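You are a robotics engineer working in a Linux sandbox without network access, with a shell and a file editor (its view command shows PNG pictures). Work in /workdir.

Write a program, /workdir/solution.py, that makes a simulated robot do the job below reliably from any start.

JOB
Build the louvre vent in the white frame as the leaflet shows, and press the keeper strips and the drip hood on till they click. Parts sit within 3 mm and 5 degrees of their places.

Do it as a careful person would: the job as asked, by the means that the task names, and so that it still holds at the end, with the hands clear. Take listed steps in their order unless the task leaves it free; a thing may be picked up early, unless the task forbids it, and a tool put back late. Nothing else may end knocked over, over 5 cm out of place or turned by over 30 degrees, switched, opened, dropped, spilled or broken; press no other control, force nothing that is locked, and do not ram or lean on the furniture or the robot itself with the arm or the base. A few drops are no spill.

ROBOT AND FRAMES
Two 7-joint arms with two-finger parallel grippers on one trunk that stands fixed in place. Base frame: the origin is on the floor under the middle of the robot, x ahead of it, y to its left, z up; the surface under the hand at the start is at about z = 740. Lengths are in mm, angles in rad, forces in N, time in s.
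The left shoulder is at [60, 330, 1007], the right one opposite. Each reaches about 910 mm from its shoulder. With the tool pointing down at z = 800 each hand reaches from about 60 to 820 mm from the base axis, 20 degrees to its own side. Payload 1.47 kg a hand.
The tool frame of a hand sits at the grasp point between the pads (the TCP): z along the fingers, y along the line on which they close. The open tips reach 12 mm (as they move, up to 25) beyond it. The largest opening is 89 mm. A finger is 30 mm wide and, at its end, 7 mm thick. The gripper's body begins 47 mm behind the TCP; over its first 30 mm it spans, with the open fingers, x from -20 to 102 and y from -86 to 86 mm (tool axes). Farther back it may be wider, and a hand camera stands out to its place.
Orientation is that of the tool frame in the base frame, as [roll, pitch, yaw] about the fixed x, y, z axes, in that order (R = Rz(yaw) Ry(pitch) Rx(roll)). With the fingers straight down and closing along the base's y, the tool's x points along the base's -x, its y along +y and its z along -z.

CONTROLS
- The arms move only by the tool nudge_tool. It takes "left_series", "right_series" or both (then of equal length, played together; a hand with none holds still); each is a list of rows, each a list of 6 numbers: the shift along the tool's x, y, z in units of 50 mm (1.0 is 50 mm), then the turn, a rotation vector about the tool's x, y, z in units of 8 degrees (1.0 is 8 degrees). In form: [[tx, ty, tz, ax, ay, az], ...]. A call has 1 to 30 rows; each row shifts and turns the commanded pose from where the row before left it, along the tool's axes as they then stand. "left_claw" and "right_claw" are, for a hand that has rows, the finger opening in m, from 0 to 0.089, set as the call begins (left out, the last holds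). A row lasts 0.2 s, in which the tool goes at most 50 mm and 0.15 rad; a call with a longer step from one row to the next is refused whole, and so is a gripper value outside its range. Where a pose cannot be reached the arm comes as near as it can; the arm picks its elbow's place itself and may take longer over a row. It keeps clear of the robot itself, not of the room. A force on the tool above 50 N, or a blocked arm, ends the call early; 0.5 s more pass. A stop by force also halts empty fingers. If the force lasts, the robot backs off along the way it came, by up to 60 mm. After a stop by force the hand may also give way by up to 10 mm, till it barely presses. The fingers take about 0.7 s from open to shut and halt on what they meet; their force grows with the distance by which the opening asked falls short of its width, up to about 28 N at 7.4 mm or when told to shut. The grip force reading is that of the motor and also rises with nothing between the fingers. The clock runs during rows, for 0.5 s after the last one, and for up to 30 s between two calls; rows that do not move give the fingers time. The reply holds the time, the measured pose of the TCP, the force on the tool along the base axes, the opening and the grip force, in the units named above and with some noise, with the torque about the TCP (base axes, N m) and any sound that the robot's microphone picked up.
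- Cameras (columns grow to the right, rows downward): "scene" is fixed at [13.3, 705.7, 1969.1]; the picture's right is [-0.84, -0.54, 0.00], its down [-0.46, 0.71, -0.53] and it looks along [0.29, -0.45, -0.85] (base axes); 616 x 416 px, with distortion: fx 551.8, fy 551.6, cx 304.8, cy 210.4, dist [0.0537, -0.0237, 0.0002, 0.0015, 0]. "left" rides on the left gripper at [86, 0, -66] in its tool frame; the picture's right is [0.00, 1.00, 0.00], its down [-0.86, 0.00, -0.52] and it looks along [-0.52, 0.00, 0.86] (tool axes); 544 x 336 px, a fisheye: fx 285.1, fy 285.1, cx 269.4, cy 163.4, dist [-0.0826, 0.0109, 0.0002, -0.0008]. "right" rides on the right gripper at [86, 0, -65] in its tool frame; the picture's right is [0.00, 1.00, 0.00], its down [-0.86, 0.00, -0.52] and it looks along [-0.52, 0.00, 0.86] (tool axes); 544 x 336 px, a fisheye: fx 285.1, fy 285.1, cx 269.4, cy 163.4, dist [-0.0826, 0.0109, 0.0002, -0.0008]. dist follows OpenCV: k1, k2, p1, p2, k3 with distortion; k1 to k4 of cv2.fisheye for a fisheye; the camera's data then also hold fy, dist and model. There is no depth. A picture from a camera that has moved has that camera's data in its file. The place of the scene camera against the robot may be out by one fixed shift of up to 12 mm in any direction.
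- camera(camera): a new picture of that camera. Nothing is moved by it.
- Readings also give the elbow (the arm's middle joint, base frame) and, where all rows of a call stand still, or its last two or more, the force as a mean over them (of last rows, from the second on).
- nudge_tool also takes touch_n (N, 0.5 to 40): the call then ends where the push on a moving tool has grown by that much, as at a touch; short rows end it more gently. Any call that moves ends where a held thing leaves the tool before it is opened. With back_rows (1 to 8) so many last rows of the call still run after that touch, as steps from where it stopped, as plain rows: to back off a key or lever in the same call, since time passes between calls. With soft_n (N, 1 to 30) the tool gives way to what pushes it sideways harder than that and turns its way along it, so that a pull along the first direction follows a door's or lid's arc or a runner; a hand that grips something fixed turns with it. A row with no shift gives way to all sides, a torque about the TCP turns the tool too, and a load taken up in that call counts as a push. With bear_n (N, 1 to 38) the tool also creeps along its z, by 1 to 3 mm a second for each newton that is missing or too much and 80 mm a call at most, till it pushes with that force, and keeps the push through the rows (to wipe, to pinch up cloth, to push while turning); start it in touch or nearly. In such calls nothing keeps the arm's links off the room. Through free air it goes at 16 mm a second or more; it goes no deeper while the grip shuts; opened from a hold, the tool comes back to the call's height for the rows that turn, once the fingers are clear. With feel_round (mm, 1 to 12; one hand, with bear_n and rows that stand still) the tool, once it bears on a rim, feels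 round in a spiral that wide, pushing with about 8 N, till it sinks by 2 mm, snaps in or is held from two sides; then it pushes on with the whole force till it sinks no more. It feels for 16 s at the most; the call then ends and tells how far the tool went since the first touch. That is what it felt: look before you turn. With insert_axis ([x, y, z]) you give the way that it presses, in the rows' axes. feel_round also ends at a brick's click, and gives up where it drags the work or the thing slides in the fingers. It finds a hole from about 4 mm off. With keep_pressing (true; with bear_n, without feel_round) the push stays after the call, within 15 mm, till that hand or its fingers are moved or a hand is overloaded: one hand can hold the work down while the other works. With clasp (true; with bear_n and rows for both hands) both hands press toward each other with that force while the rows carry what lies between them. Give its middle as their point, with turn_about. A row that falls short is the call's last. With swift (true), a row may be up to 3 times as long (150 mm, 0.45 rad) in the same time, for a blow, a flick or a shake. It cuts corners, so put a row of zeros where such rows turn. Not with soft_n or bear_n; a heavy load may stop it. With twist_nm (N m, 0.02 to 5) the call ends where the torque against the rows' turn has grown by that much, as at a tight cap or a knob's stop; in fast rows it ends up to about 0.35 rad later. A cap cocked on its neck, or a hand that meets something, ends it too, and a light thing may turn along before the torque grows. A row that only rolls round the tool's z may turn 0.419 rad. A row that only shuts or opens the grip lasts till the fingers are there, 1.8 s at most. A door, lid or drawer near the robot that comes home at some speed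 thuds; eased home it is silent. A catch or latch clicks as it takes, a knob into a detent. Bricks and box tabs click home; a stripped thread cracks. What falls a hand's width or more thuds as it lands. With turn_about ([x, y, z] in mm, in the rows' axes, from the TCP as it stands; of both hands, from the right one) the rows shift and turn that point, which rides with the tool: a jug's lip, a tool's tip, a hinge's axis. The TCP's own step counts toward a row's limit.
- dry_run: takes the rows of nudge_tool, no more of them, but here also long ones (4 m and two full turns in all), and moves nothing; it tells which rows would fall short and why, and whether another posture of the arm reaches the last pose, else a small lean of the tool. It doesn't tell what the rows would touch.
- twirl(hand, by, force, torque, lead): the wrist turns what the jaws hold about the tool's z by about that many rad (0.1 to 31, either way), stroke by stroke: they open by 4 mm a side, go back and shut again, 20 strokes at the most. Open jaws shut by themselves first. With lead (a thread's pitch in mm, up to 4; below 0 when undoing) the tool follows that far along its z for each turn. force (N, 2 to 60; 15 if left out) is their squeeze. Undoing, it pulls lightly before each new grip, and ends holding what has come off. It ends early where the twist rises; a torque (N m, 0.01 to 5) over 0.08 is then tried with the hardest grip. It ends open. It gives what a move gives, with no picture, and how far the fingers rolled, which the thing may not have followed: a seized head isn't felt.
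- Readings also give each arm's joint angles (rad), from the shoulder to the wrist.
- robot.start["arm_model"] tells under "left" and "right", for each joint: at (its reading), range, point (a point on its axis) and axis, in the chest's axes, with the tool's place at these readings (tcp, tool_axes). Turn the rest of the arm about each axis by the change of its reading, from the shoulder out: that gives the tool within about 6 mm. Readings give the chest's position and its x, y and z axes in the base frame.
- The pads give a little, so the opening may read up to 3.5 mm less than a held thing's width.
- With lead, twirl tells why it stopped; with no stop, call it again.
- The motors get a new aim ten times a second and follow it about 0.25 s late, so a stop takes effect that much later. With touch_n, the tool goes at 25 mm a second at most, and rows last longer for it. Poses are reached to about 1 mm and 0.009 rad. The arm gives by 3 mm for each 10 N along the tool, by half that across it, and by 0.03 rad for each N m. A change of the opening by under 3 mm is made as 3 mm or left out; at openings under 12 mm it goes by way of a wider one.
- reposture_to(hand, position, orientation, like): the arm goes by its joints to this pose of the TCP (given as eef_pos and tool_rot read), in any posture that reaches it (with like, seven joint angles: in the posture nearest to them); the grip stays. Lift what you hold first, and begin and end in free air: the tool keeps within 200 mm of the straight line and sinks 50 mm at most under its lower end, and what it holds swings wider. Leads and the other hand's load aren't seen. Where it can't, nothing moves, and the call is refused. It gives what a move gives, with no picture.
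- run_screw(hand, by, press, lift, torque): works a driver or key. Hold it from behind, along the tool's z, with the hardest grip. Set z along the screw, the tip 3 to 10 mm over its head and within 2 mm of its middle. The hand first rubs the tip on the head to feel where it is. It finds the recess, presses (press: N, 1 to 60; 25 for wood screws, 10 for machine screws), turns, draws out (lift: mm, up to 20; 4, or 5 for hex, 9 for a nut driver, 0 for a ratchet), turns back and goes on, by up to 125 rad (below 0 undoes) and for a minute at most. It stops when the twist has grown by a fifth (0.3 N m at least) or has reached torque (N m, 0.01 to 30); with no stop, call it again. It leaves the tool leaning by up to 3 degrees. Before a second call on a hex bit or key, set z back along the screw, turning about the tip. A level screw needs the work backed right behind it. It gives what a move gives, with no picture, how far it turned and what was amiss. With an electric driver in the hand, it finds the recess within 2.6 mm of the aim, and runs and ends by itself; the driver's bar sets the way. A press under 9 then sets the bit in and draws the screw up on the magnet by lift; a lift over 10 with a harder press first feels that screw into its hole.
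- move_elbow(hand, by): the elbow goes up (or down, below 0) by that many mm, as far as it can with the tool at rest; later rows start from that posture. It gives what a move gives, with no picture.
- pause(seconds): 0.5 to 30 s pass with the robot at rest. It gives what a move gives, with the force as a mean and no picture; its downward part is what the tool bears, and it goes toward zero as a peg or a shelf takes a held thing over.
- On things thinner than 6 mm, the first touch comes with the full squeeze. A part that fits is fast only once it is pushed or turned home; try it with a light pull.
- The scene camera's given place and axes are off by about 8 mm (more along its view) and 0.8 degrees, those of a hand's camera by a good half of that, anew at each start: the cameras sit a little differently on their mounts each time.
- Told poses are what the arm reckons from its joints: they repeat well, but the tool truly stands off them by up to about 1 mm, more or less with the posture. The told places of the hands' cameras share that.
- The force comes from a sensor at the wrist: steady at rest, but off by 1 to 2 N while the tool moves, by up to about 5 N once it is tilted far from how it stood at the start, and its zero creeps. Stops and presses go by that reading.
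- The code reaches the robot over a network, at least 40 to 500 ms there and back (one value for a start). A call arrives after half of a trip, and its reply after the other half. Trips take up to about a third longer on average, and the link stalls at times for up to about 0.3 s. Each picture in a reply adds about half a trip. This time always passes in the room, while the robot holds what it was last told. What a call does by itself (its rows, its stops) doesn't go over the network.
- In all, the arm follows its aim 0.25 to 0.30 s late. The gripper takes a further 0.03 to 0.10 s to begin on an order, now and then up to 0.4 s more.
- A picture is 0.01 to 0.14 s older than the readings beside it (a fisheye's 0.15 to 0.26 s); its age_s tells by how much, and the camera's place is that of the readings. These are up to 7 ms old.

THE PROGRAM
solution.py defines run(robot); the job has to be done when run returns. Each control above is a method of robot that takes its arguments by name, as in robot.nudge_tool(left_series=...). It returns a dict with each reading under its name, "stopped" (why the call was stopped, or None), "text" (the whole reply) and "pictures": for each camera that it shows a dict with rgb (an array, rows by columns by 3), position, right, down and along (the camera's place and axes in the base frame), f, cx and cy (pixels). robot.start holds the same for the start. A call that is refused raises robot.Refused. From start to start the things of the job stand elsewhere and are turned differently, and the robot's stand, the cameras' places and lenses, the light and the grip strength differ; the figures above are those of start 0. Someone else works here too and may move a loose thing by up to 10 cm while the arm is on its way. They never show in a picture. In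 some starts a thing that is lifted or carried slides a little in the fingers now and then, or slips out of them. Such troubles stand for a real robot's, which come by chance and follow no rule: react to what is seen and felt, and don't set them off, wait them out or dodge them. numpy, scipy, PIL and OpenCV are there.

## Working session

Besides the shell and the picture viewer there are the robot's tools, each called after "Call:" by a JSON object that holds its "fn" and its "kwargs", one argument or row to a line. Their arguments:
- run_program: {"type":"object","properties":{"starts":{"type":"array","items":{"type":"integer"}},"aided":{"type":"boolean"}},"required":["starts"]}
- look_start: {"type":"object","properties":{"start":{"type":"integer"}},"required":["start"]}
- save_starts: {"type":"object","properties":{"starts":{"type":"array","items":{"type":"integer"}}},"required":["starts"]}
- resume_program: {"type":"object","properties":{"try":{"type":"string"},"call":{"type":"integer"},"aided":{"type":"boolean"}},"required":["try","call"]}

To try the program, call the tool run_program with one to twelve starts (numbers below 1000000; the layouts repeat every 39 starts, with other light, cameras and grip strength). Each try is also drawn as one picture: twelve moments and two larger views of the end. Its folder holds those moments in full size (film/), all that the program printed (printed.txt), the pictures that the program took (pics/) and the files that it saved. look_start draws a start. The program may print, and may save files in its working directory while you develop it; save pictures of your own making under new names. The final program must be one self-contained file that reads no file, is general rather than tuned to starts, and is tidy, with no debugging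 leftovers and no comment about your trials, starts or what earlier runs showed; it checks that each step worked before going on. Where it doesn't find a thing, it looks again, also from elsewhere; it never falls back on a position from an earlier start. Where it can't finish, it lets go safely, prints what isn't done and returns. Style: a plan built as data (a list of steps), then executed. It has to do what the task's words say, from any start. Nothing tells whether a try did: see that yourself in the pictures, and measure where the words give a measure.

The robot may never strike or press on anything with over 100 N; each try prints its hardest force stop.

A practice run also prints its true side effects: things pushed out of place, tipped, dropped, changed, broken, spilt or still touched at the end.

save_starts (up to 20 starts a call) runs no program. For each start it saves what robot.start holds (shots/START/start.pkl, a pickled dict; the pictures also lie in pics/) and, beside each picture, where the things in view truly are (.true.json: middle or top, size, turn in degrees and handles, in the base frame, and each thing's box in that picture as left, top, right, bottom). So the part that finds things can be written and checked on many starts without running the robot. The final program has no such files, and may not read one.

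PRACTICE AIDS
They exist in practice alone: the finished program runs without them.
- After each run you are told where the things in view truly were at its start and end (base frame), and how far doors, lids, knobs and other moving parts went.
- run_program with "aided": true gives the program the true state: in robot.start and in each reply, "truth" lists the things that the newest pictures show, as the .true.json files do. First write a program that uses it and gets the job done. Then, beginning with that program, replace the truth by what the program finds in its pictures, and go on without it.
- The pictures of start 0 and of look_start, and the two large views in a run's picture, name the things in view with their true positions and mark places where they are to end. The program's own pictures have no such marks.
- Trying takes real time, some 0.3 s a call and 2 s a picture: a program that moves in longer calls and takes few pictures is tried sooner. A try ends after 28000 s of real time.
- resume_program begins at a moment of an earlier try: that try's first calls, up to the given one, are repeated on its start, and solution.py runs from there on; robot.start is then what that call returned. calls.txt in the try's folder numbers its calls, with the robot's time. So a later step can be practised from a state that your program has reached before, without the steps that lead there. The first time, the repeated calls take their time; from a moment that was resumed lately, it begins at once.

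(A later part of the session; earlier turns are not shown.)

```bash
cd /workdir && cut -c1-190 runs/024_start1/log.txt | head -170
```

```text
 15     other posture [ 0.19  0.08 -0.28  1.64 -0.07  1.68  2.79] [ 0.05  0.08 -0.12  1.65 -0.08  1.68  2.8 ]
 26 search frame 8 2.0s 0.41(561.0 140.2 740.0|2.5) 0.26(333.0 132.6 740.0|-177.3)
 64 calibrate (566.0 134.8 739.8|-0.0) sup 0.87 [ 4.71 -5.63 -2.54 -0.2   3.44 -4.91  3.68 -0.08 -0.22 -0.71 -0.14  1.96 -6.88 -0.43  0.02 -0.13]
 64 search leaflet 20 4.8s 0.73(747.0 53.9 739.8|-88.3) 0.25(677.4 372.8 739.8|96.1)
 84 search screen 26 2.8s 0.79(520.0 -265.6 739.8|156.5) 0.18(534.2 -302.4 739.8|66.4)
 84 search comb 26 5.3s 0.56(531.5 -26.5 743.8|0.1) 0.52(531.5 -78.5 743.8|0.3) 0.18(531.4 -14.4 743.8|0.1)
 84 search keeper strip 26 1.6s 0.86(766.4 429.5 739.8|66.9) 0.81(659.2 408.4 739.8|96.2) 0.26(793.2 491.4 739.8|66.9)
 84 search drip hood 26 2.1s 0.73(745.9 -222.1 739.8|13.9) 0.40(749.6 -236.8 739.8|-166.1)
 84 search slat 26 3.0s 0.79(460.8 404.8 744.8|90.0) 0.78(551.0 404.9 744.8|89.9) 0.76(581.1 404.7 744.8|89.9) 0.76(521.0 404.9 744.8|90.0) 0.72(490.8 404.9 744.8|90.0) 0.69(430.6 404.8 744.
 84 == lay the insect screen into the frame t 135.7
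 84  plan (520.0 -265.6 739.8|156.5) right grasp(0 0 31|lean 0 0|yaw 90)  0.1s
 88  confirm True [-0.09 -0.08  0.09] sup 0.79 442
 95  picked gap 4.0 grip 26.3
 98  measure load [ 0.27 -2.18 -9.69 -0.11  0.18  0.03] sup 0.72 359 frame [-0.28 -0.22 -0.02 -0.  ] sup 0.74 gap 4.0
104    at [-0.16  0.55 42.45] F [-0.1  0.1  0. ] M [-10. -20.   0.]
114    at [ 0.5   0.83 16.25] F [-0.5  0.1  1.8] M [230.  10.  20.]
114  lead_in -> 10.05040520856337 [ 0.5   0.83 16.25] F [ 0.6 -0.5  1.7]
118  measure load [ 0.28 -2.13 -9.57  0.33  0.57  0.02] sup 0.71 382 frame [-0.28 -0.23  0.17 -0.  ] sup 0.73 gap 4.0
124    at [ 0.01 -0.39 41.92] F [-0.   0.2  0.2] M [-20.  -0. -10.]
127    at [ 0.51 -1.45  0.13] F [ 0.7 -2.  -0.3] M [-140.   -0.   10.]
127  lead_in -> None [ 0.51 -1.45  0.13] F [-0.6  1.8 -0.5]
134 == stand a comb along the left wall t 234.0
134  plan (531.5 -26.5 743.8|0.1) left grasp(0 0 54|lean 0 -0|yaw -0)  0.5s
137  confirm True [ 0.03  0.72 -0.14] sup 0.73 321
144  picked gap 12.0 grip 27.7
147  measure load [ 1.06  0.35  0.84  0.06 -1.14  0.23] sup 0.78 44 frame [0.18 0.17 0.51 0.06] sup 0.95 gap 12.0
153    at [-0.35  0.74 43.05] F [ 1.1 -0.2  0.6] M [10. 30.  0.]
156    at [ 0.41  0.74 22.35] F [ 2.8 -0.2  0. ] M [ -10. -110.   30.]
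159    at [0.82 0.48 0.95] F [0.6 0.1 1.6] M [  50. -200.   30.]
159  lead_in -> None [0.82 0.48 0.95] F [1.1 0.  1.2]
166 == stand a comb along the right wall t 287.2
166  plan (531.5 -78.5 743.8|0.3) right grasp(0 0 54|lean 0 -0|yaw -0)  0.5s
171  confirm True [-0.68 -0.36 -0.32] sup 0.73 322
178  picked gap 12.0 grip 28.1
181  measure load [ 0.58 -0.12  0.81 -0.01  0.11 -0.04] sup 0.72 50 frame [-0.02  0.17  0.16 -0.03] sup 0.87 gap 12.0
187    at [-0.03  0.23 42.08] F [0.2 0.3 0.1] M [-50.  20.   0.]
190    at [ 0.07 -0.34 21.88] F [ 0.6 -1.6  0. ] M [-110.   50.   50.]
197    at [ 0.42 -0.8   0.88] F [-1.7 -2.9  2.8] M [-110.  -20.   20.]
197  lead_in -> None [ 0.42 -0.8   0.88] F [-1.5 -3.4  2.6]
204 == slide slat 1 into its slots t 349.6
204  plan (460.8 404.8 744.8|90.0) left grasp(0 0 43|lean -0 -0|yaw 180)  0.6s
207  confirm True [0.5  0.13 0.13] sup 0.66 106
208     other posture [-0.13 -0.1  -0.06  2.39 -0.01  0.85 -1.75] [-0.   -0.1  -0.18  2.39 -0.02  0.85 -1.74]
214  picked gap 2.9 grip 25.3
218  measure load [0.23 0.   0.54 0.   0.11 0.  ] sup 0.87 106 frame [ 0.3  -0.03  0.08  0.  ] sup 0.94 gap 2.9
226    at [-0.4  -0.08  0.64] F [ 0.   -0.28  0.05] M [50. 14. -2.]
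226  lead_in -> None [-0.4  -0.08  0.64] F [ 1.6 -1.6  0. ]
233 == slide slat 2 into its slots t 398.2
233  plan (551.0 404.9 744.8|89.9) left grasp(0 0 43|lean 0 -0|yaw -0)  0.6s
236  confirm True [-0.49 -0.9   0.01] sup 0.73 106
243  picked gap 2.9 grip 25.4
247  measure load [-0.37  0.    0.64  0.    0.11  0.  ] sup 0.94 106 frame [-0.36 -0.29  0.56 -0.11] sup 0.87 gap 2.9
260    at [0.47 0.52 7.84] F [-0.3   0.4   0.57] M [ 30. -49.  34.]
260  lead_in -> None [0.47 0.52 7.84] F [ 1.6 -1.4  0.6]
267 == slide slat 3 into its slots t 452.6
267  plan (581.1 404.7 744.8|89.9) left grasp(0 0 43|lean -0 -0|yaw 180)  0.7s
270  confirm True [-0.55  0.23 -0.33] sup 0.65 106
277  picked gap 2.9 grip 25.5
280  measure load [0.08 0.   0.64 0.   0.   0.  ] sup 0.87 106 frame [-0.37 -0.12  0.72  0.  ] sup 0.92 gap 2.9
286    at [-0.31 -0.05  0.47] F [-0.    0.14 -0.02] M [-10.   6.  -8.]
286  lead_in -> None [-0.31 -0.05  0.47] F [ 1.4 -1.6  0. ]
293 == slide slat 4 into its slots t 496.7
293  plan (521.0 404.9 744.8|90.0) left grasp(0 0 43|lean 0 -0|yaw -0)  0.7s
296  confirm True [ 1.52 -0.21  0.92] sup 0.80 106
297     other posture [-0.1   0.09 -0.07  2.17  0.01  0.88  1.42] [ 0.02  0.09 -0.19  2.17  0.02  0.88  1.41]
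303  picked gap 2.9 grip 24.7
304     other posture [-0.1  -0.08  0.22  2.2  -0.41  0.77  0.47] [ 0.05 -0.08  0.07  2.2  -0.42  0.77  0.48]
307  measure load [ 0.12 -0.    0.14 -0.   -0.11  0.  ] sup 0.92 106 frame [-0.28 -0.09  0.6   0.07] sup 0.96 gap 2.9
320    at [0.15 0.55 7.57] F [ 0.    0.19 -0.25] M [-20.  14.   2.]
320  lead_in -> None [0.15 0.55 7.57] F [ 1.4 -1.9  0.3]
327 == slide slat 5 into its slots t 551.5
327  plan (490.8 404.9 744.8|90.0) left grasp(0 0 43|lean -0 -0|yaw 180)  0.5s
328     other posture [-1.09 -0.01  0.92  2.29  0.01  0.86 -0.18] [-0.82 -0.01  0.64  2.29  0.01  0.86 -0.18]
330  confirm True [-0.6  -0.88 -0.16] sup 0.99 106
331     other posture [-1.23 -0.03  1.09  2.15  0.01  1.19 -0.98] [-0.76 -0.02  0.63  2.15 -0.01  1.2  -0.97]
338  picked gap 2.9 grip 25.0
342  measure load [-0.29  0.    0.14  0.    0.17  0.  ] sup 0.99 106 frame [-0.34  0.07  0.43 -0.04] sup 0.93 gap 2.9
348    at [0.28 0.37 1.04] F [-0.3  -0.14  0.02] M [-10. -44.  -7.]
348  lead_in -> None [0.28 0.37 1.04] F [ 1.4 -1.8  0.6]
355 == slide slat 6 into its slots t 597.5
355  plan (430.6 404.8 744.8|90.0) left grasp(0 0 43|lean 0 -0|yaw -0)  0.6s
359  confirm True [ 0.21 -0.94  0.11] sup 0.86 106
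366  picked gap 2.9 grip 24.8
369  measure load [ 0.03 -0.    0.34 -0.   -0.    0.  ] sup 0.93 106 frame [ 0.2   0.08 -0.51  0.02] sup 0.90 gap 2.9
375    at [ 0.13 -0.32  0.17] F [ 0.1   0.16 -0.11] M [20. -6. -8.]
375  lead_in -> None [ 0.13 -0.32  0.17] F [ 1.6 -1.7  0.5]
382 == start the last slat in its slots by the near wall and let it slide home t 643.2
382  plan (611.5 404.5 744.8|90.2) left grasp(0 0 48|lean 0 -0|yaw -0)  0.5s
385  confirm True [1.69 0.12 0.53] sup 0.81 106
392  picked gap 2.9 grip 25.1
395  measure load [-0.29  0.    0.34  0.    0.    0.  ] sup 0.90 106 frame [-0.01  0.16  0.26  0.06] sup 0.91 gap 2.9
401    at [-0.05  0.28  1.22] F [-0.   -0.22  0.03] M [-20.  16. -11.]
401  lead_in -> None [-0.05  0.28  1.22] F [ 1.  -1.6  0.5]
408 == press a keeper strip onto the left comb t 686.9
408  plan (766.4 429.5 739.8|66.9) left grasp(-2 0 31|lean -15 -0|yaw 180)  0.7s
411  confirm True [ 0.68 -0.69 -0.09] sup 0.90 173
418  picked gap 18.9 grip 27.9
421  measure load [ 1.29 -0.28 -2.31 -0.14  0.24 -0.06] sup 0.94 54 frame [-0.04  0.22  0.2  -0.03] sup 0.96 gap 18.9
434    at [-0.79  0.21  9.42] F [0.3 0.1 1.7] M [20. 30. -0.]
434  lead_in -> 30.014566275337465 [-0.79  0.21  9.42] F [-0.3  0.   1.9]
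438  measure load [ 0.04 -0.6  -0.17 -0.3   1.39  0.14] sup 1.00 54 frame [-0.19  0.34  0.37  0.03] sup 0.93 gap 18.9
451    at [-0.18  0.7  11.13] F [0.2 0.2 1. ] M [0. 0. 0.]
451  lead_in -> 0.0 [-0.18  0.7  11.13] F [-0.4  0.2  1.3]
455  measure load [-0.2  -0.63  0.01 -0.32  1.73  0.19] sup 0.96 54 frame [-0.05  0.4   0.26  0.03] sup 0.94 gap 18.9
468    at [-0.65  0.52 10.97] F [0.  0.3 1.5] M [-20. -20. -10.]
468  lead_in -> -19.99248033128096 [-0.65  0.52 10.97] F [-0.1 -0.2  1.7]
472  measure load [ 0.21 -0.52 -0.81 -0.27  1.39  0.13] sup 0.96 52 frame [-0.1   0.43  0.27 -0.04] sup 0.95 gap 18.9
485    at [-1.16  0.28 10.59] F [-0.   0.2  1.2] M [ 10. -30.  -0.]
485  lead_in -> -29.992299261872947 [-1.16  0.28 10.59] F [ 0.  -0.1  1.4]
489  measure load [ 0.21 -0.51 -0.79 -0.26  1.37  0.14] sup 0.92 52 frame [0.04 0.32 0.11 0.02] sup 0.97 gap 18.9
502    at [-0.94  0.5  10.39] F [-0.1  0.1  1.2] M [ 20. -60.  10.]
502  lead_in -> -60.00313171770039 [-0.94  0.5  10.39] F [ 0.1 -0.2  1.5]
506  measure load [ 0.05 -0.55 -0.54 -0.28  1.54  0.16] sup 1.00 54 frame [-0.01  0.31  0.19 -0.04] sup 0.94 gap 18.9
519    at [-0.77 -0.18 10.75] F [-0.   0.1  1. ] M [ 20. -50.  10.]
519  lead_in -> -49.983005710434185 [-0.77 -0.18 10.75] F [ 0.2 -0.3  1.3]
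521    TROUBLE in build_in the keeper strip does not go in
526 == press a keeper strip onto the left comb t 854.1
526  plan (767.3 429.8 739.8|66.8) left grasp(-2 0 31|lean -15 -0|yaw 180)  0.7s
531  confirm True [ 0.49  0.39 -0.16] sup 0.92 173
538  picked gap 18.9 grip 28.0
541  measure load [ 1.7  -0.3  -3.08 -0.13  0.16 -0.02] sup 0.98 54 frame [ 0.08  0.5   0.16 -0.05] sup 0.93 gap 18.9
554    at [-0.29  0.2   9.81] F [-0.   0.3  1.5] M [  0. -30. -10.]
554  lead_in -> -30.000026589138553 [-0.29  0.2   9.81] F [ 0.4 -0.6  1.6]
558  measure load [ 1.68 -0.31 -3.22 -0.14  0.25 -0.03] sup 0.94 55 frame [-0.24  0.16  0.37 -0.08] sup 0.91 gap 18.9
571    at [-0.96  0.72  8.86] F [-0.4  0.2  1.2] M [  0. -90.  10.]
571  lead_in -> -89.99984443730621 [-0.96  0.72  8.86] F [ 0.5 -0.6  1.8]
575  measure load [ 1.69 -0.3  -3.3  -0.14  0.28 -0.03] sup 0.95 55 frame [0.05 0.22 0.13 0.02] sup 0.93 gap 18.9
588    at [-0.24  0.93  9.21] F [-0.1  0.   1.3] M [ 20. -40.  10.]
588  lead_in -> -40.002664259905416 [-0.24  0.93  9.21] F [ 0.5 -0.4  1.8]
592  measure load [ 1.69 -0.3  -3.26 -0.14  0.25 -0.02] sup 0.93 55 frame [-0.1   0.22  0.25 -0.02] sup 0.95 gap 18.9
600    at [0.39 0.32 0.75] F [ 1.8  0.5 -0.4] M [ -10. -100.   10.]
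601     heard: snap F [-0.8 -0.4  1.6]
601  lead_in -> None [ 0.79  0.56 -2.26] F [-0.8 -0.4  1.6]
605  press True z 0.0 F [-0.2  0.1  2.4]
608  press True z 0.0 F [-0.5  0.1  2.7]
611  press True z -0.2 F [-1.6  0.3  4.2]
617 == press a keeper strip onto the right comb t 995.5
617  plan (659.2 408.4 739.8|96.2) left grasp(0 0 28|lean 0 -0|yaw -0)  1.2s
620  confirm True [ 0.22 -0.79  0.17] sup 0.95 173
627  picked gap 18.9 grip 27.5
630  measure load [-0.04  0.33 -3.73  0.14  0.3   0.13] sup 1.00 35 frame [-0.03  0.78  0.04 -0.01] sup 0.82 gap 18.9
643    at [ 0.34 -0.57  8.78] F [-0.2  0.3  1.1] M [-10. -80.  10.]
643  lead_in -> -80.00271334114953 [ 0.34 -0.57  8.78] F [ 0.5 -0.8  2.1]
647  measure load [-0.05  0.39 -3.64  0.17  0.34  0.08] sup 1.00 35 frame [-0.14  0.51 -0.07 -0.01] sup 0.78 gap 18.9
660    at [0.83 0.06 9.08] F [0.2 0.2 1.6] M [ 10. -20.  -0.]
660  lead_in -> -19.99642413698515 [0.83 0.06 9.08] F [ 0.8 -0.8  2.2]
664  measure load [-0.08  0.39 -3.55  0.17  0.38  0.08] sup 1.00 35 frame [-0.21  0.46  0.19 -0.01] sup 0.87 gap 18.9
677    at [1.4  0.31 8.5 ] F [ 0.5 -0.3  1.6] M [60. 30. -0.]
677  lead_in -> 30.023811669044946 [1.4  0.31 8.5 ] F [ 1.  -1.2  2.4]
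681  measure load [-0.08  0.38 -3.54  0.17  0.38  0.08] sup 1.00 35 frame [-0.06  0.76 -0.01  0.02] sup 0.90 gap 18.9
694    at [0.57 0.38 9.12] F [0.  0.1 1. ] M [ -0. -10.  20.]
694  lead_in -> -10.000029433826608 [0.57 0.38 9.12] F [ 0.7 -1.   2. ]
698  measure load [-0.11  0.39 -3.49  0.17  0.44  0.08] sup 1.00 35 frame [-0.31  0.55  0.2   0.01] sup 0.86 gap 18.9
711    at [ 0.9  -0.27  8.66] F [-0.1 -0.2  1.4] M [ 80. -50.  10.]
711  lead_in -> -50.00252721111273 [ 0.9  -0.27  8.66] F [ 0.7 -1.4  2.3]
715  measure load [-0.13  0.38 -3.35  0.16  0.48  0.08] sup 1.00 35 frame [-0.19  0.52 -0.36 -0.01] sup 0.79 gap 18.9
728    at [0.32 0.58 9.76] F [-0.   0.1  0. ] M [ 20. -10. -10.]
728  lead_in -> -9.99465217378225 [0.32 0.58 9.76] F [ 0.8 -1.2  1.3]
730    TROUBLE in build_in the keeper strip does not go in
735 == press a keeper strip onto the right comb t 1160.8
735  plan (660.0 408.7 739.8|96.4) left grasp(0 0 28|lean 0 -0|yaw -0)  0.9s
740  confirm True [ 1.04 -0.54 -0.01] sup 0.99 173
747  picked gap 18.9 grip 28.4
750  measure load [-0.11  0.32 -3.81  0.14  0.32  0.09] sup 1.00 35 frame [-0.07  0.51 -0.01 -0.05] sup 0.87 gap 18.9
763    at [0.46 0.33 8.95] F [-0.2  0.2  0.7] M [-10. -60. -10.]
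763  lead_in -> -60.00999836828802 [0.46 0.33 8.95] F [ 0.7 -1.   1.7]
767  measure load [-0.15  0.36 -3.89  0.15  0.4   0.12] sup 1.00 35 frame [-0.21  0.61  0.08  0.03] sup 0.90 gap 18.9
780    at [0.85 0.   8.88] F [0.2 0.2 1.4] M [ 20. -30.  10.]
780  lead_in -> -30.006855410299675 [0.85 0.   8.88] F [ 0.9 -1.1  2.4]
784  measure load [-0.17  0.38 -3.87  0.16  0.43  0.11] sup 1.00 35 frame [-0.23  0.45 -0.02 -0.03] sup 0.80 gap 18.9
```

```bash
cd /workdir && wc -l src/* dev/* && cat src/a_geometry.py src/b_vision.py
```

```text
   196 src/a_geometry.py
   184 src/b_vision.py
   139 src/c_find.py
   192 src/d_robot.py
    92 src/e_plan.py
   159 src/f_bench.py
   273 src/g_job.py
     1 dev/all0.py
    59 dev/arm0.py
    13 dev/crop.py
    86 dev/dbg.py
    17 dev/e1.py
    27 dev/e10.py
    36 dev/e11.py
    28 dev/e12.py
    35 dev/e13.py
    29 dev/e2.py
    23 dev/e3.py
    14 dev/e4.py
    19 dev/e5.py
    21 dev/e6.py
    28 dev/e7.py
    20 dev/e8.py
    38 dev/e9.py
   169 dev/fit0.py
    73 dev/kin0.py
    60 dev/lib0.py
    15 dev/mont.py
    19 dev/pv.py
    12 dev/show.py
    16 dev/vis0.py
  2093 total
"""Builds the louvre vent: screen, two combs, seven slats, two keeper strips, drip hood.

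Lengths are in mm, forces in N and angles in degrees, except for the joints (rad).
A pose is a 4 x 4 matrix. A thing's own axes have x along its length and z up from its foot.
"""
import contextlib
import functools
import itertools
import math
import re
from dataclasses import dataclass

import cv2
import numpy as np
from numpy.linalg import inv, norm
from scipy.spatial.distance import cdist
from scipy.spatial.transform import Rotation

TABLE_HEIGHT = 740.0


# ---------------------------------------------------------------- poses

def shift(x=0.0, y=0.0, z=0.0):
    pose = np.eye(4)
    pose[:3, 3] = x, y, z
    return pose


def turn(axis, degrees):
    i, j = {'x': (1, 2), 'y': (2, 0), 'z': (0, 1)}[axis]
    pose = np.eye(4)
    pose[i, i] = pose[j, j] = math.cos(math.radians(degrees))
    pose[j, i] = math.sin(math.radians(degrees))
    pose[i, j] = -pose[j, i]
    return pose


def motion(six):
    """The pose made of a shift and a rotation vector."""
    pose = shift(*six[:3])
    pose[:3, :3] = Rotation.from_rotvec(np.radians(six[3:])).as_matrix()
    return pose


def difference(start, end):
    """The shift and the rotation vector that lead from start to end, in the axes of start."""
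    step = inv(start) @ end
    return np.r_[step[:3, 3], np.degrees(Rotation.from_matrix(step[:3, :3]).as_rotvec())]


def moved(pose, points):
    return points @ pose[:3, :3].T + pose[:3, 3]


def heading(pose):
    return math.degrees(math.atan2(pose[1, 0], pose[0, 0]))


def unit(vectors):
    return vectors / (norm(vectors, axis=-1, keepdims=True) + 1e-12)


DOWN = turn('y', 180)


# ---------------------------------------------------------------- shapes

def prism(outline, axis, low, high):
    """Corners of a convex outline, given in the two other axes, drawn out along an axis."""
    return np.array([np.insert(np.array(outline, float), axis, end, axis=1) for end in (low, high)])


def box(x0, x1, y0, y1, z0, z1):
    return prism([(x0, y0), (x1, y0), (x1, y1), (x0, y1)], 2, z0, z1)


def cut(outline, normal, point):
    """What is left of a convex outline behind the line through the point."""
    kept = []
    for a, b in zip(outline, np.roll(outline, -1, 0)):
        over_a, over_b = (a - point) @ normal, (b - point) @ normal
        if over_a <= 0:
            kept.append(a)
        if over_a * over_b < 0:
            kept.append(a + (b - a) * over_a / (over_a - over_b))
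    return np.array(kept)


class Shape:
    """A union of convex prisms, with points along its edges."""

    def __init__(self, prisms, spacing=5.0, edges_above=-math.inf):
        self.prisms = prisms
        faces = max(len(corners[0]) for corners in prisms) + 2
        planes, points, tangents = [], [], []
        for near, far in prisms:
            axis = unit(far[0] - near[0])
            normals = unit(np.vstack([np.cross(np.roll(near, -1, 0) - near, axis), axis, axis]))
            anchors = np.vstack([near, near[0], far[0]])
            normals *= np.sign(((anchors - (near + far).mean(0) / 2) * normals).sum(1))[:, None]
            planes.append(np.resize(np.c_[normals, (normals * anchors).sum(1)], (faces, 4)))
            starts = np.vstack([near, far, near])
            ends = np.vstack([np.roll(near, -1, 0), np.roll(far, -1, 0), far])
            for start, end in zip(starts, ends):
                length = norm(end - start)
                count = max(1, int(length / spacing)) if length > 2.5 else 0
                for k in range(count):
                    points.append(start + (end - start) * (k + 0.5) / count)
                    tangents.append((end - start) / length)
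        self.normals, self.offsets = np.array(planes)[..., :3], np.array(planes)[..., 3]
        points, tangents = np.array(points), np.array(tangents)
        across = unit(np.cross(tangents, [0.3, 0.5, 0.81]))
        angles = np.linspace(0.01, 6.12, 36)[:, None, None]
        circle = points + 0.1 * (across * np.cos(angles) + np.cross(tangents, across) * np.sin(angles))
        filled = (self.distance(circle) <= 0).mean(0)
        real = (filled < 0.97) & (abs(filled - 0.5) > 0.04) & (points[:, 2] > edges_above)
        first = np.unique(points[real].round(1), axis=0, return_index=True)[1]
        self.points, self.tangents = points[real][first], tangents[real][first]
        self.spacing = spacing
        self.low, self.high = points.min(0), points.max(0)

    def _heights(self, points):
        flat = points @ self.normals.reshape(-1, 3).T
        return flat.reshape(points.shape[:-1] + self.offsets.shape) - self.offsets

    def distance(self, points):
        """A lower bound of each point's distance from the shape; below zero inside it."""
        return self._heights(points).max(-1).min(-1)

    def hides(self, points, eye):
        """Which of the points the shape hides from the eye."""
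        start, end = self._heights(points) + 0.03, self._heights(eye) + 0.03
        crossing = start / np.where(start == end, 1e-9, start - end)
        enters = np.where(start > end, crossing, 0).max(-1)
        leaves = np.where(start <= end, crossing * np.where(start == end, -1, 1), 1).min(-1)
        return (np.maximum(enters, 0) < np.minimum(leaves, 1)).any(-1)


SLOT_LEAN, SLOT_PITCH, FIRST_SLOT, SLOT_COUNT = 35.0, 27.0, -91.7, 7
FLOOR, COMB_HEIGHT, COMB_SEAT, END_WALL, SIDE_WALL = 13.0, 46.9, 88.5, 59.0, 39.0


def frame_shape():
    parts = [box(-135, 135, -122.8, 122.8, 0, 9.5), box(-130.8, -110, -59.7, 59.7, FLOOR, 34.7)]
    for s in (1, -1):
        parts += [box(s * 95.2, s * 127, -114.9, 114.9, 9.5, FLOOR),
                  box(-95.2, 95.2, s * 69.1, s * 114.9, 9.5, FLOOR),
                  box(s * 107.1, s * 110.1, -98, 98, FLOOR, END_WALL),
                  box(-107.1, 107.1, s * 95.1, s * 98, FLOOR, SIDE_WALL)]
    return Shape(parts, 7)


def screen_shape():
    parts = [box(-5, 5, -68, 68, 0, 5), box(-1.5, 1.5, -20, 20, 5, 17), box(-96, 96, -68, 68, 0, 3)]
    for s in (1, -1):
        parts += [box(s * 96, s * 106, -78, 78, 0, 5), box(-96, 96, s * 68, s * 78, 0, 5)]
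    return Shape(parts)


def comb_shape():
    lean = math.radians(SLOT_LEAN - 1)
    across, up = np.array([math.cos(lean), math.sin(lean)]), np.array([-math.sin(lean), math.cos(lean)])
    parts = [box(-106.5, 106.5, -6, 6, 0, 10.5)]
    for k in range(SLOT_COUNT + 1):
        tooth = np.array([(-106.5, 10.5), (106.5, 10.5), (106.5, COMB_HEIGHT), (-106.5, COMB_HEIGHT)])
        for slot, side, depth, flare in ((k - 1, -1, 5, 0.5), (k, 1, 6, 0.35)):
            if 0 <= slot < SLOT_COUNT:
                lip = np.array([FIRST_SLOT + slot * SLOT_PITCH, COMB_HEIGHT]) - side * 1.95 * across
                tooth = cut(tooth, side * across, lip)
                tooth = cut(tooth, side * across * math.cos(flare) + up * math.sin(flare), lip - depth * up)
        parts.append(prism(tooth, 1, -6, 6))
    return Shape(parts)


def hood_shape():
    return Shape([box(-74, 74, -12.5, -2.5, 11, 14.7), box(-74, 74, -12.5, -9.5, 0, 11),
                  box(-74, 74, -5.6, -2.5, 0, 11),
                  prism([(-2.5, 14.7), (12.3, 2.6), (10.9, 1), (-3.9, 13.2)], 0, -74, 74)], 4)


def tip_reach(gap):
    """How far the finger tips stand out beyond the TCP at this opening."""
    return math.sqrt(55 ** 2 - (gap / 2 - 9.035) ** 2) - 30.04


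def hand_prisms(gap):
    """The hand in its tool frame: fingers and links first, then body, plug and camera."""
    tip, half, wide = tip_reach(gap), gap / 2, 50 + 0.4 * gap
    parts = []
    for s in (1, -1):
        link = [(s * half, tip - 43), (s * (half + 21), tip - 43), (s * wide, -42), (s * wide, -52), (s * half, -52)]
        parts += [box(-15, 15, s * half, s * (half + 6.5), tip - 7, tip),
                  box(-15, 15, s * half, s * (half + 12), tip - 43, tip - 7), prism(link, 0, -20, 20)]
    return parts + [box(-22, 35, -55, 55, -150, -47), box(-52, -22, -35, 35, -125, -80),
                    box(35, 102, -25, 25, -110, -50)]


# ---------------------------------------------------------------- pictures

class Shot:
    """A picture of a hand's camera. Its pose follows the hand's mount as that is refined."""

    def __init__(self, hand, picture, tool, gap):
        self.hand, self.tool = hand, tool
        self.rgb = picture['rgb'].astype(np.float32)
        self.focal = np.array([picture['f'], picture['fy']])
        self.centre = np.array([picture['cx'], picture['cy']])
        self.lens = np.r_[picture['dist'][3::-1], 1]
        rows, columns = np.indices(self.rgb.shape[:2])
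        covered = (np.hypot(columns - self.centre[0], rows - self.centre[1]) > 266).astype(np.uint8)
        for corners in hand_prisms(gap)[:7]:
            outline = self.pixels(moved(inv(hand.mount), corners.reshape(-1, 3)))
            cv2.fillConvexPoly(covered, cv2.convexHull(outline.astype(np.int32)), 1)
        covered[[0, -1]] = covered[:, [0, -1]] = 1
        margin = 7 if hand.calibrated else 35
        covered[4:-4, 4:-4] = cv2.dilate(covered[4:-4, 4:-4], np.ones((margin, margin), np.uint8))
        self.clear = 1 - cv2.dilate(covered, np.ones((3, 3), np.uint8))

    @property
    def camera(self):
        return self.tool @ self.hand.mount

    def pixels(self, points):
        """Where points that are given in the camera's axes appear."""
        radius = np.hypot(points[..., 0], points[..., 1]) + 1e-9
        angle = np.minimum(np.arctan2(radius, points[..., 2]), 1.5)
        scale = angle * np.polyval(self.lens, angle * angle) / radius
        return self.centre + self.focal * points[..., :2] * scale[..., None]

    def project(self, points):
        return self.pixels(moved(inv(self.camera), points))

    def shows(self, pixels):
        column = np.clip(pixels[..., 0].round().astype(int), 0, self.clear.shape[1] - 1)
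        row = np.clip(pixels[..., 1].round().astype(int), 0, self.clear.shape[0] - 1)
        return self.clear[row, column] > 0


def sample(image, pixels, smooth=cv2.INTER_LINEAR):
    pixels = pixels.astype(np.float32)
    return cv2.remap(image, pixels[..., 0], pixels[..., 1], smooth)


def table_colour(shot, height):
    """The commonest colour over the middle of the table."""
    grid = np.stack(np.meshgrid(np.arange(380, 900, 14.0), np.arange(-300, 700, 14.0), [height]), -1)[:, :, 0]
    pixels = shot.project(grid)
    colours = sample(shot.rgb, pixels)[shot.shows(pixels)] + 4
    if len(colours) < 20:
        return np.median(shot.rgb.reshape(-1, 3), 0)
    colours = colours[::1 + len(colours) // 600]
    tone = np.c_[np.log(colours).mean(1) / 0.1, np.log(colours[:, 0] / colours[:, 2]) / 0.04]
    alike = norm(tone[:, None] - tone, axis=2) < 1
    return np.median(colours[alike[alike.sum(1).argmax()]], 0)


# ---------------------------------------------------------------- fitting a shape to edges

def visible_edges(shot, shape, view, blockers):
    """Indices, pixels and image normals of the edge points in sight; view is the shape's pose in the camera."""
    pixels = shot.pixels(moved(view, shape.points))
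    along = shot.pixels(moved(view, shape.points + shape.tangents)) - pixels
    index = np.flatnonzero(shot.shows(pixels) & (norm(along, axis=1) > 0.15))
    index = index[~shape.hides(shape.points[index], inv(view)[:3, 3])]
    for thing in blockers:
        to_thing = inv(thing.pose) @ shot.camera
        index = index[~thing.kind.hull.hides(moved(to_thing @ view, shape.points[index]), to_thing[:3, 3])]
    return index, pixels[index], unit(along[index, ::-1] * [-1, 1])


def nearest_edges(shot, pixels, normals, width):
    """For each pixel: how far along its normal the likeliest edge lies, and that edge's contrast."""
    steps = np.arange(-int(2.5 * width) - 3, int(2.5 * width) + 3.1, 0.5)
    line = pixels[:, None] + normals[:, None] * steps[:, None]
    sideways = normals[:, None, ::-1] * [-1, 1]
    profile = sum(sample(shot.rgb, line + k * sideways, cv2.INTER_CUBIC) for k in (-1.5, -0.5, 0.5, 1.5)) / 4
    light = np.maximum(profile, 0) ** 2.2
    slope = norm(light[:, 4:] - light[:, :-4] + light[:, 3:-1] - light[:, 1:-3], axis=2)
    slope /= 11.4 * np.maximum(profile.mean((1, 2)), 20)[:, None] ** 1.2
    before, here, after, steps = slope[:, :-2], slope[:, 1:-1], slope[:, 2:], steps[3:-3]
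    merit = (here >= before) * (here > after) * np.sqrt(here) * np.exp(-0.5 * (steps / width) ** 2)
    best = np.arange(len(pixels)), merit.argmax(1)
    bend = np.minimum(before[best] - 2 * here[best] + after[best], -1e-6)
    offsets = steps[best[1]] + 0.5 * np.clip(0.5 * (before[best] - after[best]) / bend, -1, 1)
    return offsets, here[best] * (merit[best] > 0) * (abs(offsets) < 2.5 * width)


def unambiguous(pixels, normals, offsets, reach):
    """Rules out matches that could as well belong to a neighbouring edge of the shape."""
    across = normals @ pixels.T - (normals * pixels).sum(1)[:, None]
    tangents = normals[:, ::-1] * [-1, 1]
    beside = abs(tangents @ pixels.T - (tangents * pixels).sum(1)[:, None]) < reach[:, None]
    rivals = beside & (abs(normals @ normals.T) > 0.9) & (abs(across) > 0.25)
    return ~(rivals & ((abs(across - offsets[:, None]) < abs(offsets)[:, None]) | (abs(across) < 1.5))).any(1)


@dataclass
class Fit:
    values: np.ndarray
    doubt: np.ndarray
    support: float
    count: int


def fit_edges(shots, shape, view, spread, widths, blockers=()):
    """Finds the values for which view(values, shot), the shape's pose in the camera, fits the pictures' edges.

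    spread tells how far from zero each value is expected, widths how far (px) each round searches.
    """
    spread = np.array(spread, float)
    values, probes = np.zeros(len(spread)), np.eye(len(spread)) * 0.01
    for width in widths:
        slopes, misses, weights, found, count = [np.zeros((0, len(spread)))], [[]], [[]], 0, 0
        for shot in shots:
            pose = view(values, shot)
            index, pixels, normals = visible_edges(shot, shape, pose, blockers)
            if len(index) == 0:
                continue
            points = shape.points[index]
            offsets, contrast = nearest_edges(shot, pixels, normals, width)
            found += ((abs(offsets) < 1) * np.minimum(contrast / 6, 1)).sum()
            count += len(index)
            reach = 0.6 * shape.spacing * shot.focal[0] / norm(moved(pose, points), axis=1)
            used = (contrast > 2) & unambiguous(pixels, normals, offsets, reach)
            shifts = np.array([shot.pixels(moved(view(values + probe, shot), points)) - pixels for probe in probes])
            slopes.append((shifts * normals).sum(2).T[used] / 0.01)
            misses.append(offsets[used])
            weights.append(np.minimum(contrast[used] / 10, 1) ** 2)
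        slopes, misses, weights = np.vstack(slopes), np.concatenate(misses), np.concatenate(weights)
        step = np.zeros(len(spread))
        for scale in np.array([3, 2, 1.5, 1, 1, 1]) * max(0.3, width / 3):
            weighted = slopes.T * weights / (1 + ((misses - slopes @ step) / scale) ** 2)
            stiffness = weighted @ slopes + np.diag(0.25 / spread ** 2)
            step = np.linalg.solve(stiffness, weighted @ misses - 0.25 * values / spread ** 2)
        values = values + step
    return Fit(values, 0.5 * np.sqrt(np.diag(inv(stiffness))), found / max(count, 1), count)


def slide(values):
    return shift(*values[:2]) @ turn('z', values[2])


def fit_on_plane(shots, shape, pose, blockers, widths=(3, 1.5, 1, 0.7)):
    """Refines the place and heading of a shape; gives the pose and the fit."""
    fit = fit_edges(shots, shape, lambda values, shot: inv(shot.camera) @ pose @ slide(values),
                    (20, 20, 8), widths, blockers)
    return pose @ slide(fit.values), fit


def slid_along(shots, shape, pose, blockers, reach=60):
    """The pose, shifted along the shape's length to where its edges show best."""
    offsets = np.arange(-reach, reach + 0.5)
    score = -0.002 * abs(offsets)
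    for shot in shots:
        view = inv(shot.camera) @ pose
        index, _, normals = visible_edges(shot, shape, view, blockers)
        if len(index):
            pixels = shot.pixels(moved(view, shape.points[index] + np.outer(offsets, [1, 0, 0])[:, None]))
            before, after = sample(shot.rgb, pixels - normals), sample(shot.rgb, pixels + normals)
            contrast = np.minimum(norm(after - before, axis=2) / (norm(after + before, axis=2) + 60), 0.1)
            crosswise = abs(shape.tangents[index, 0]) < 0.9
            score += np.where(shot.shows(pixels), contrast, contrast[reach]) @ np.where(crosswise, 30, 5)
    return pose @ shift(offsets[score.argmax()])


def calibrate(hands, shots, shape, pose):
    """Refines the frame's pose together with the mounts of the cameras; gives the pose and the fit."""
    def mount(values, hand):
        first = 4 + 6 * hands.index(hand)
        return hand.mount @ motion(values[first:first + 6])

    def placed(values):
        return pose @ slide(values) @ shift(z=values[3])

    fit = fit_edges(shots, shape, lambda values, shot: inv(shot.tool @ mount(values, shot.hand)) @ placed(values),
                    [10, 10, 2, 1] + [5, 5, 5, 1, 1, 1] * len(hands), (6, 4, 3, 2, 1.5, 1, 0.7, 0.7))
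    for hand in hands:
        hand.mount = mount(fit.values, hand)
    return placed(fit.values), fit
```

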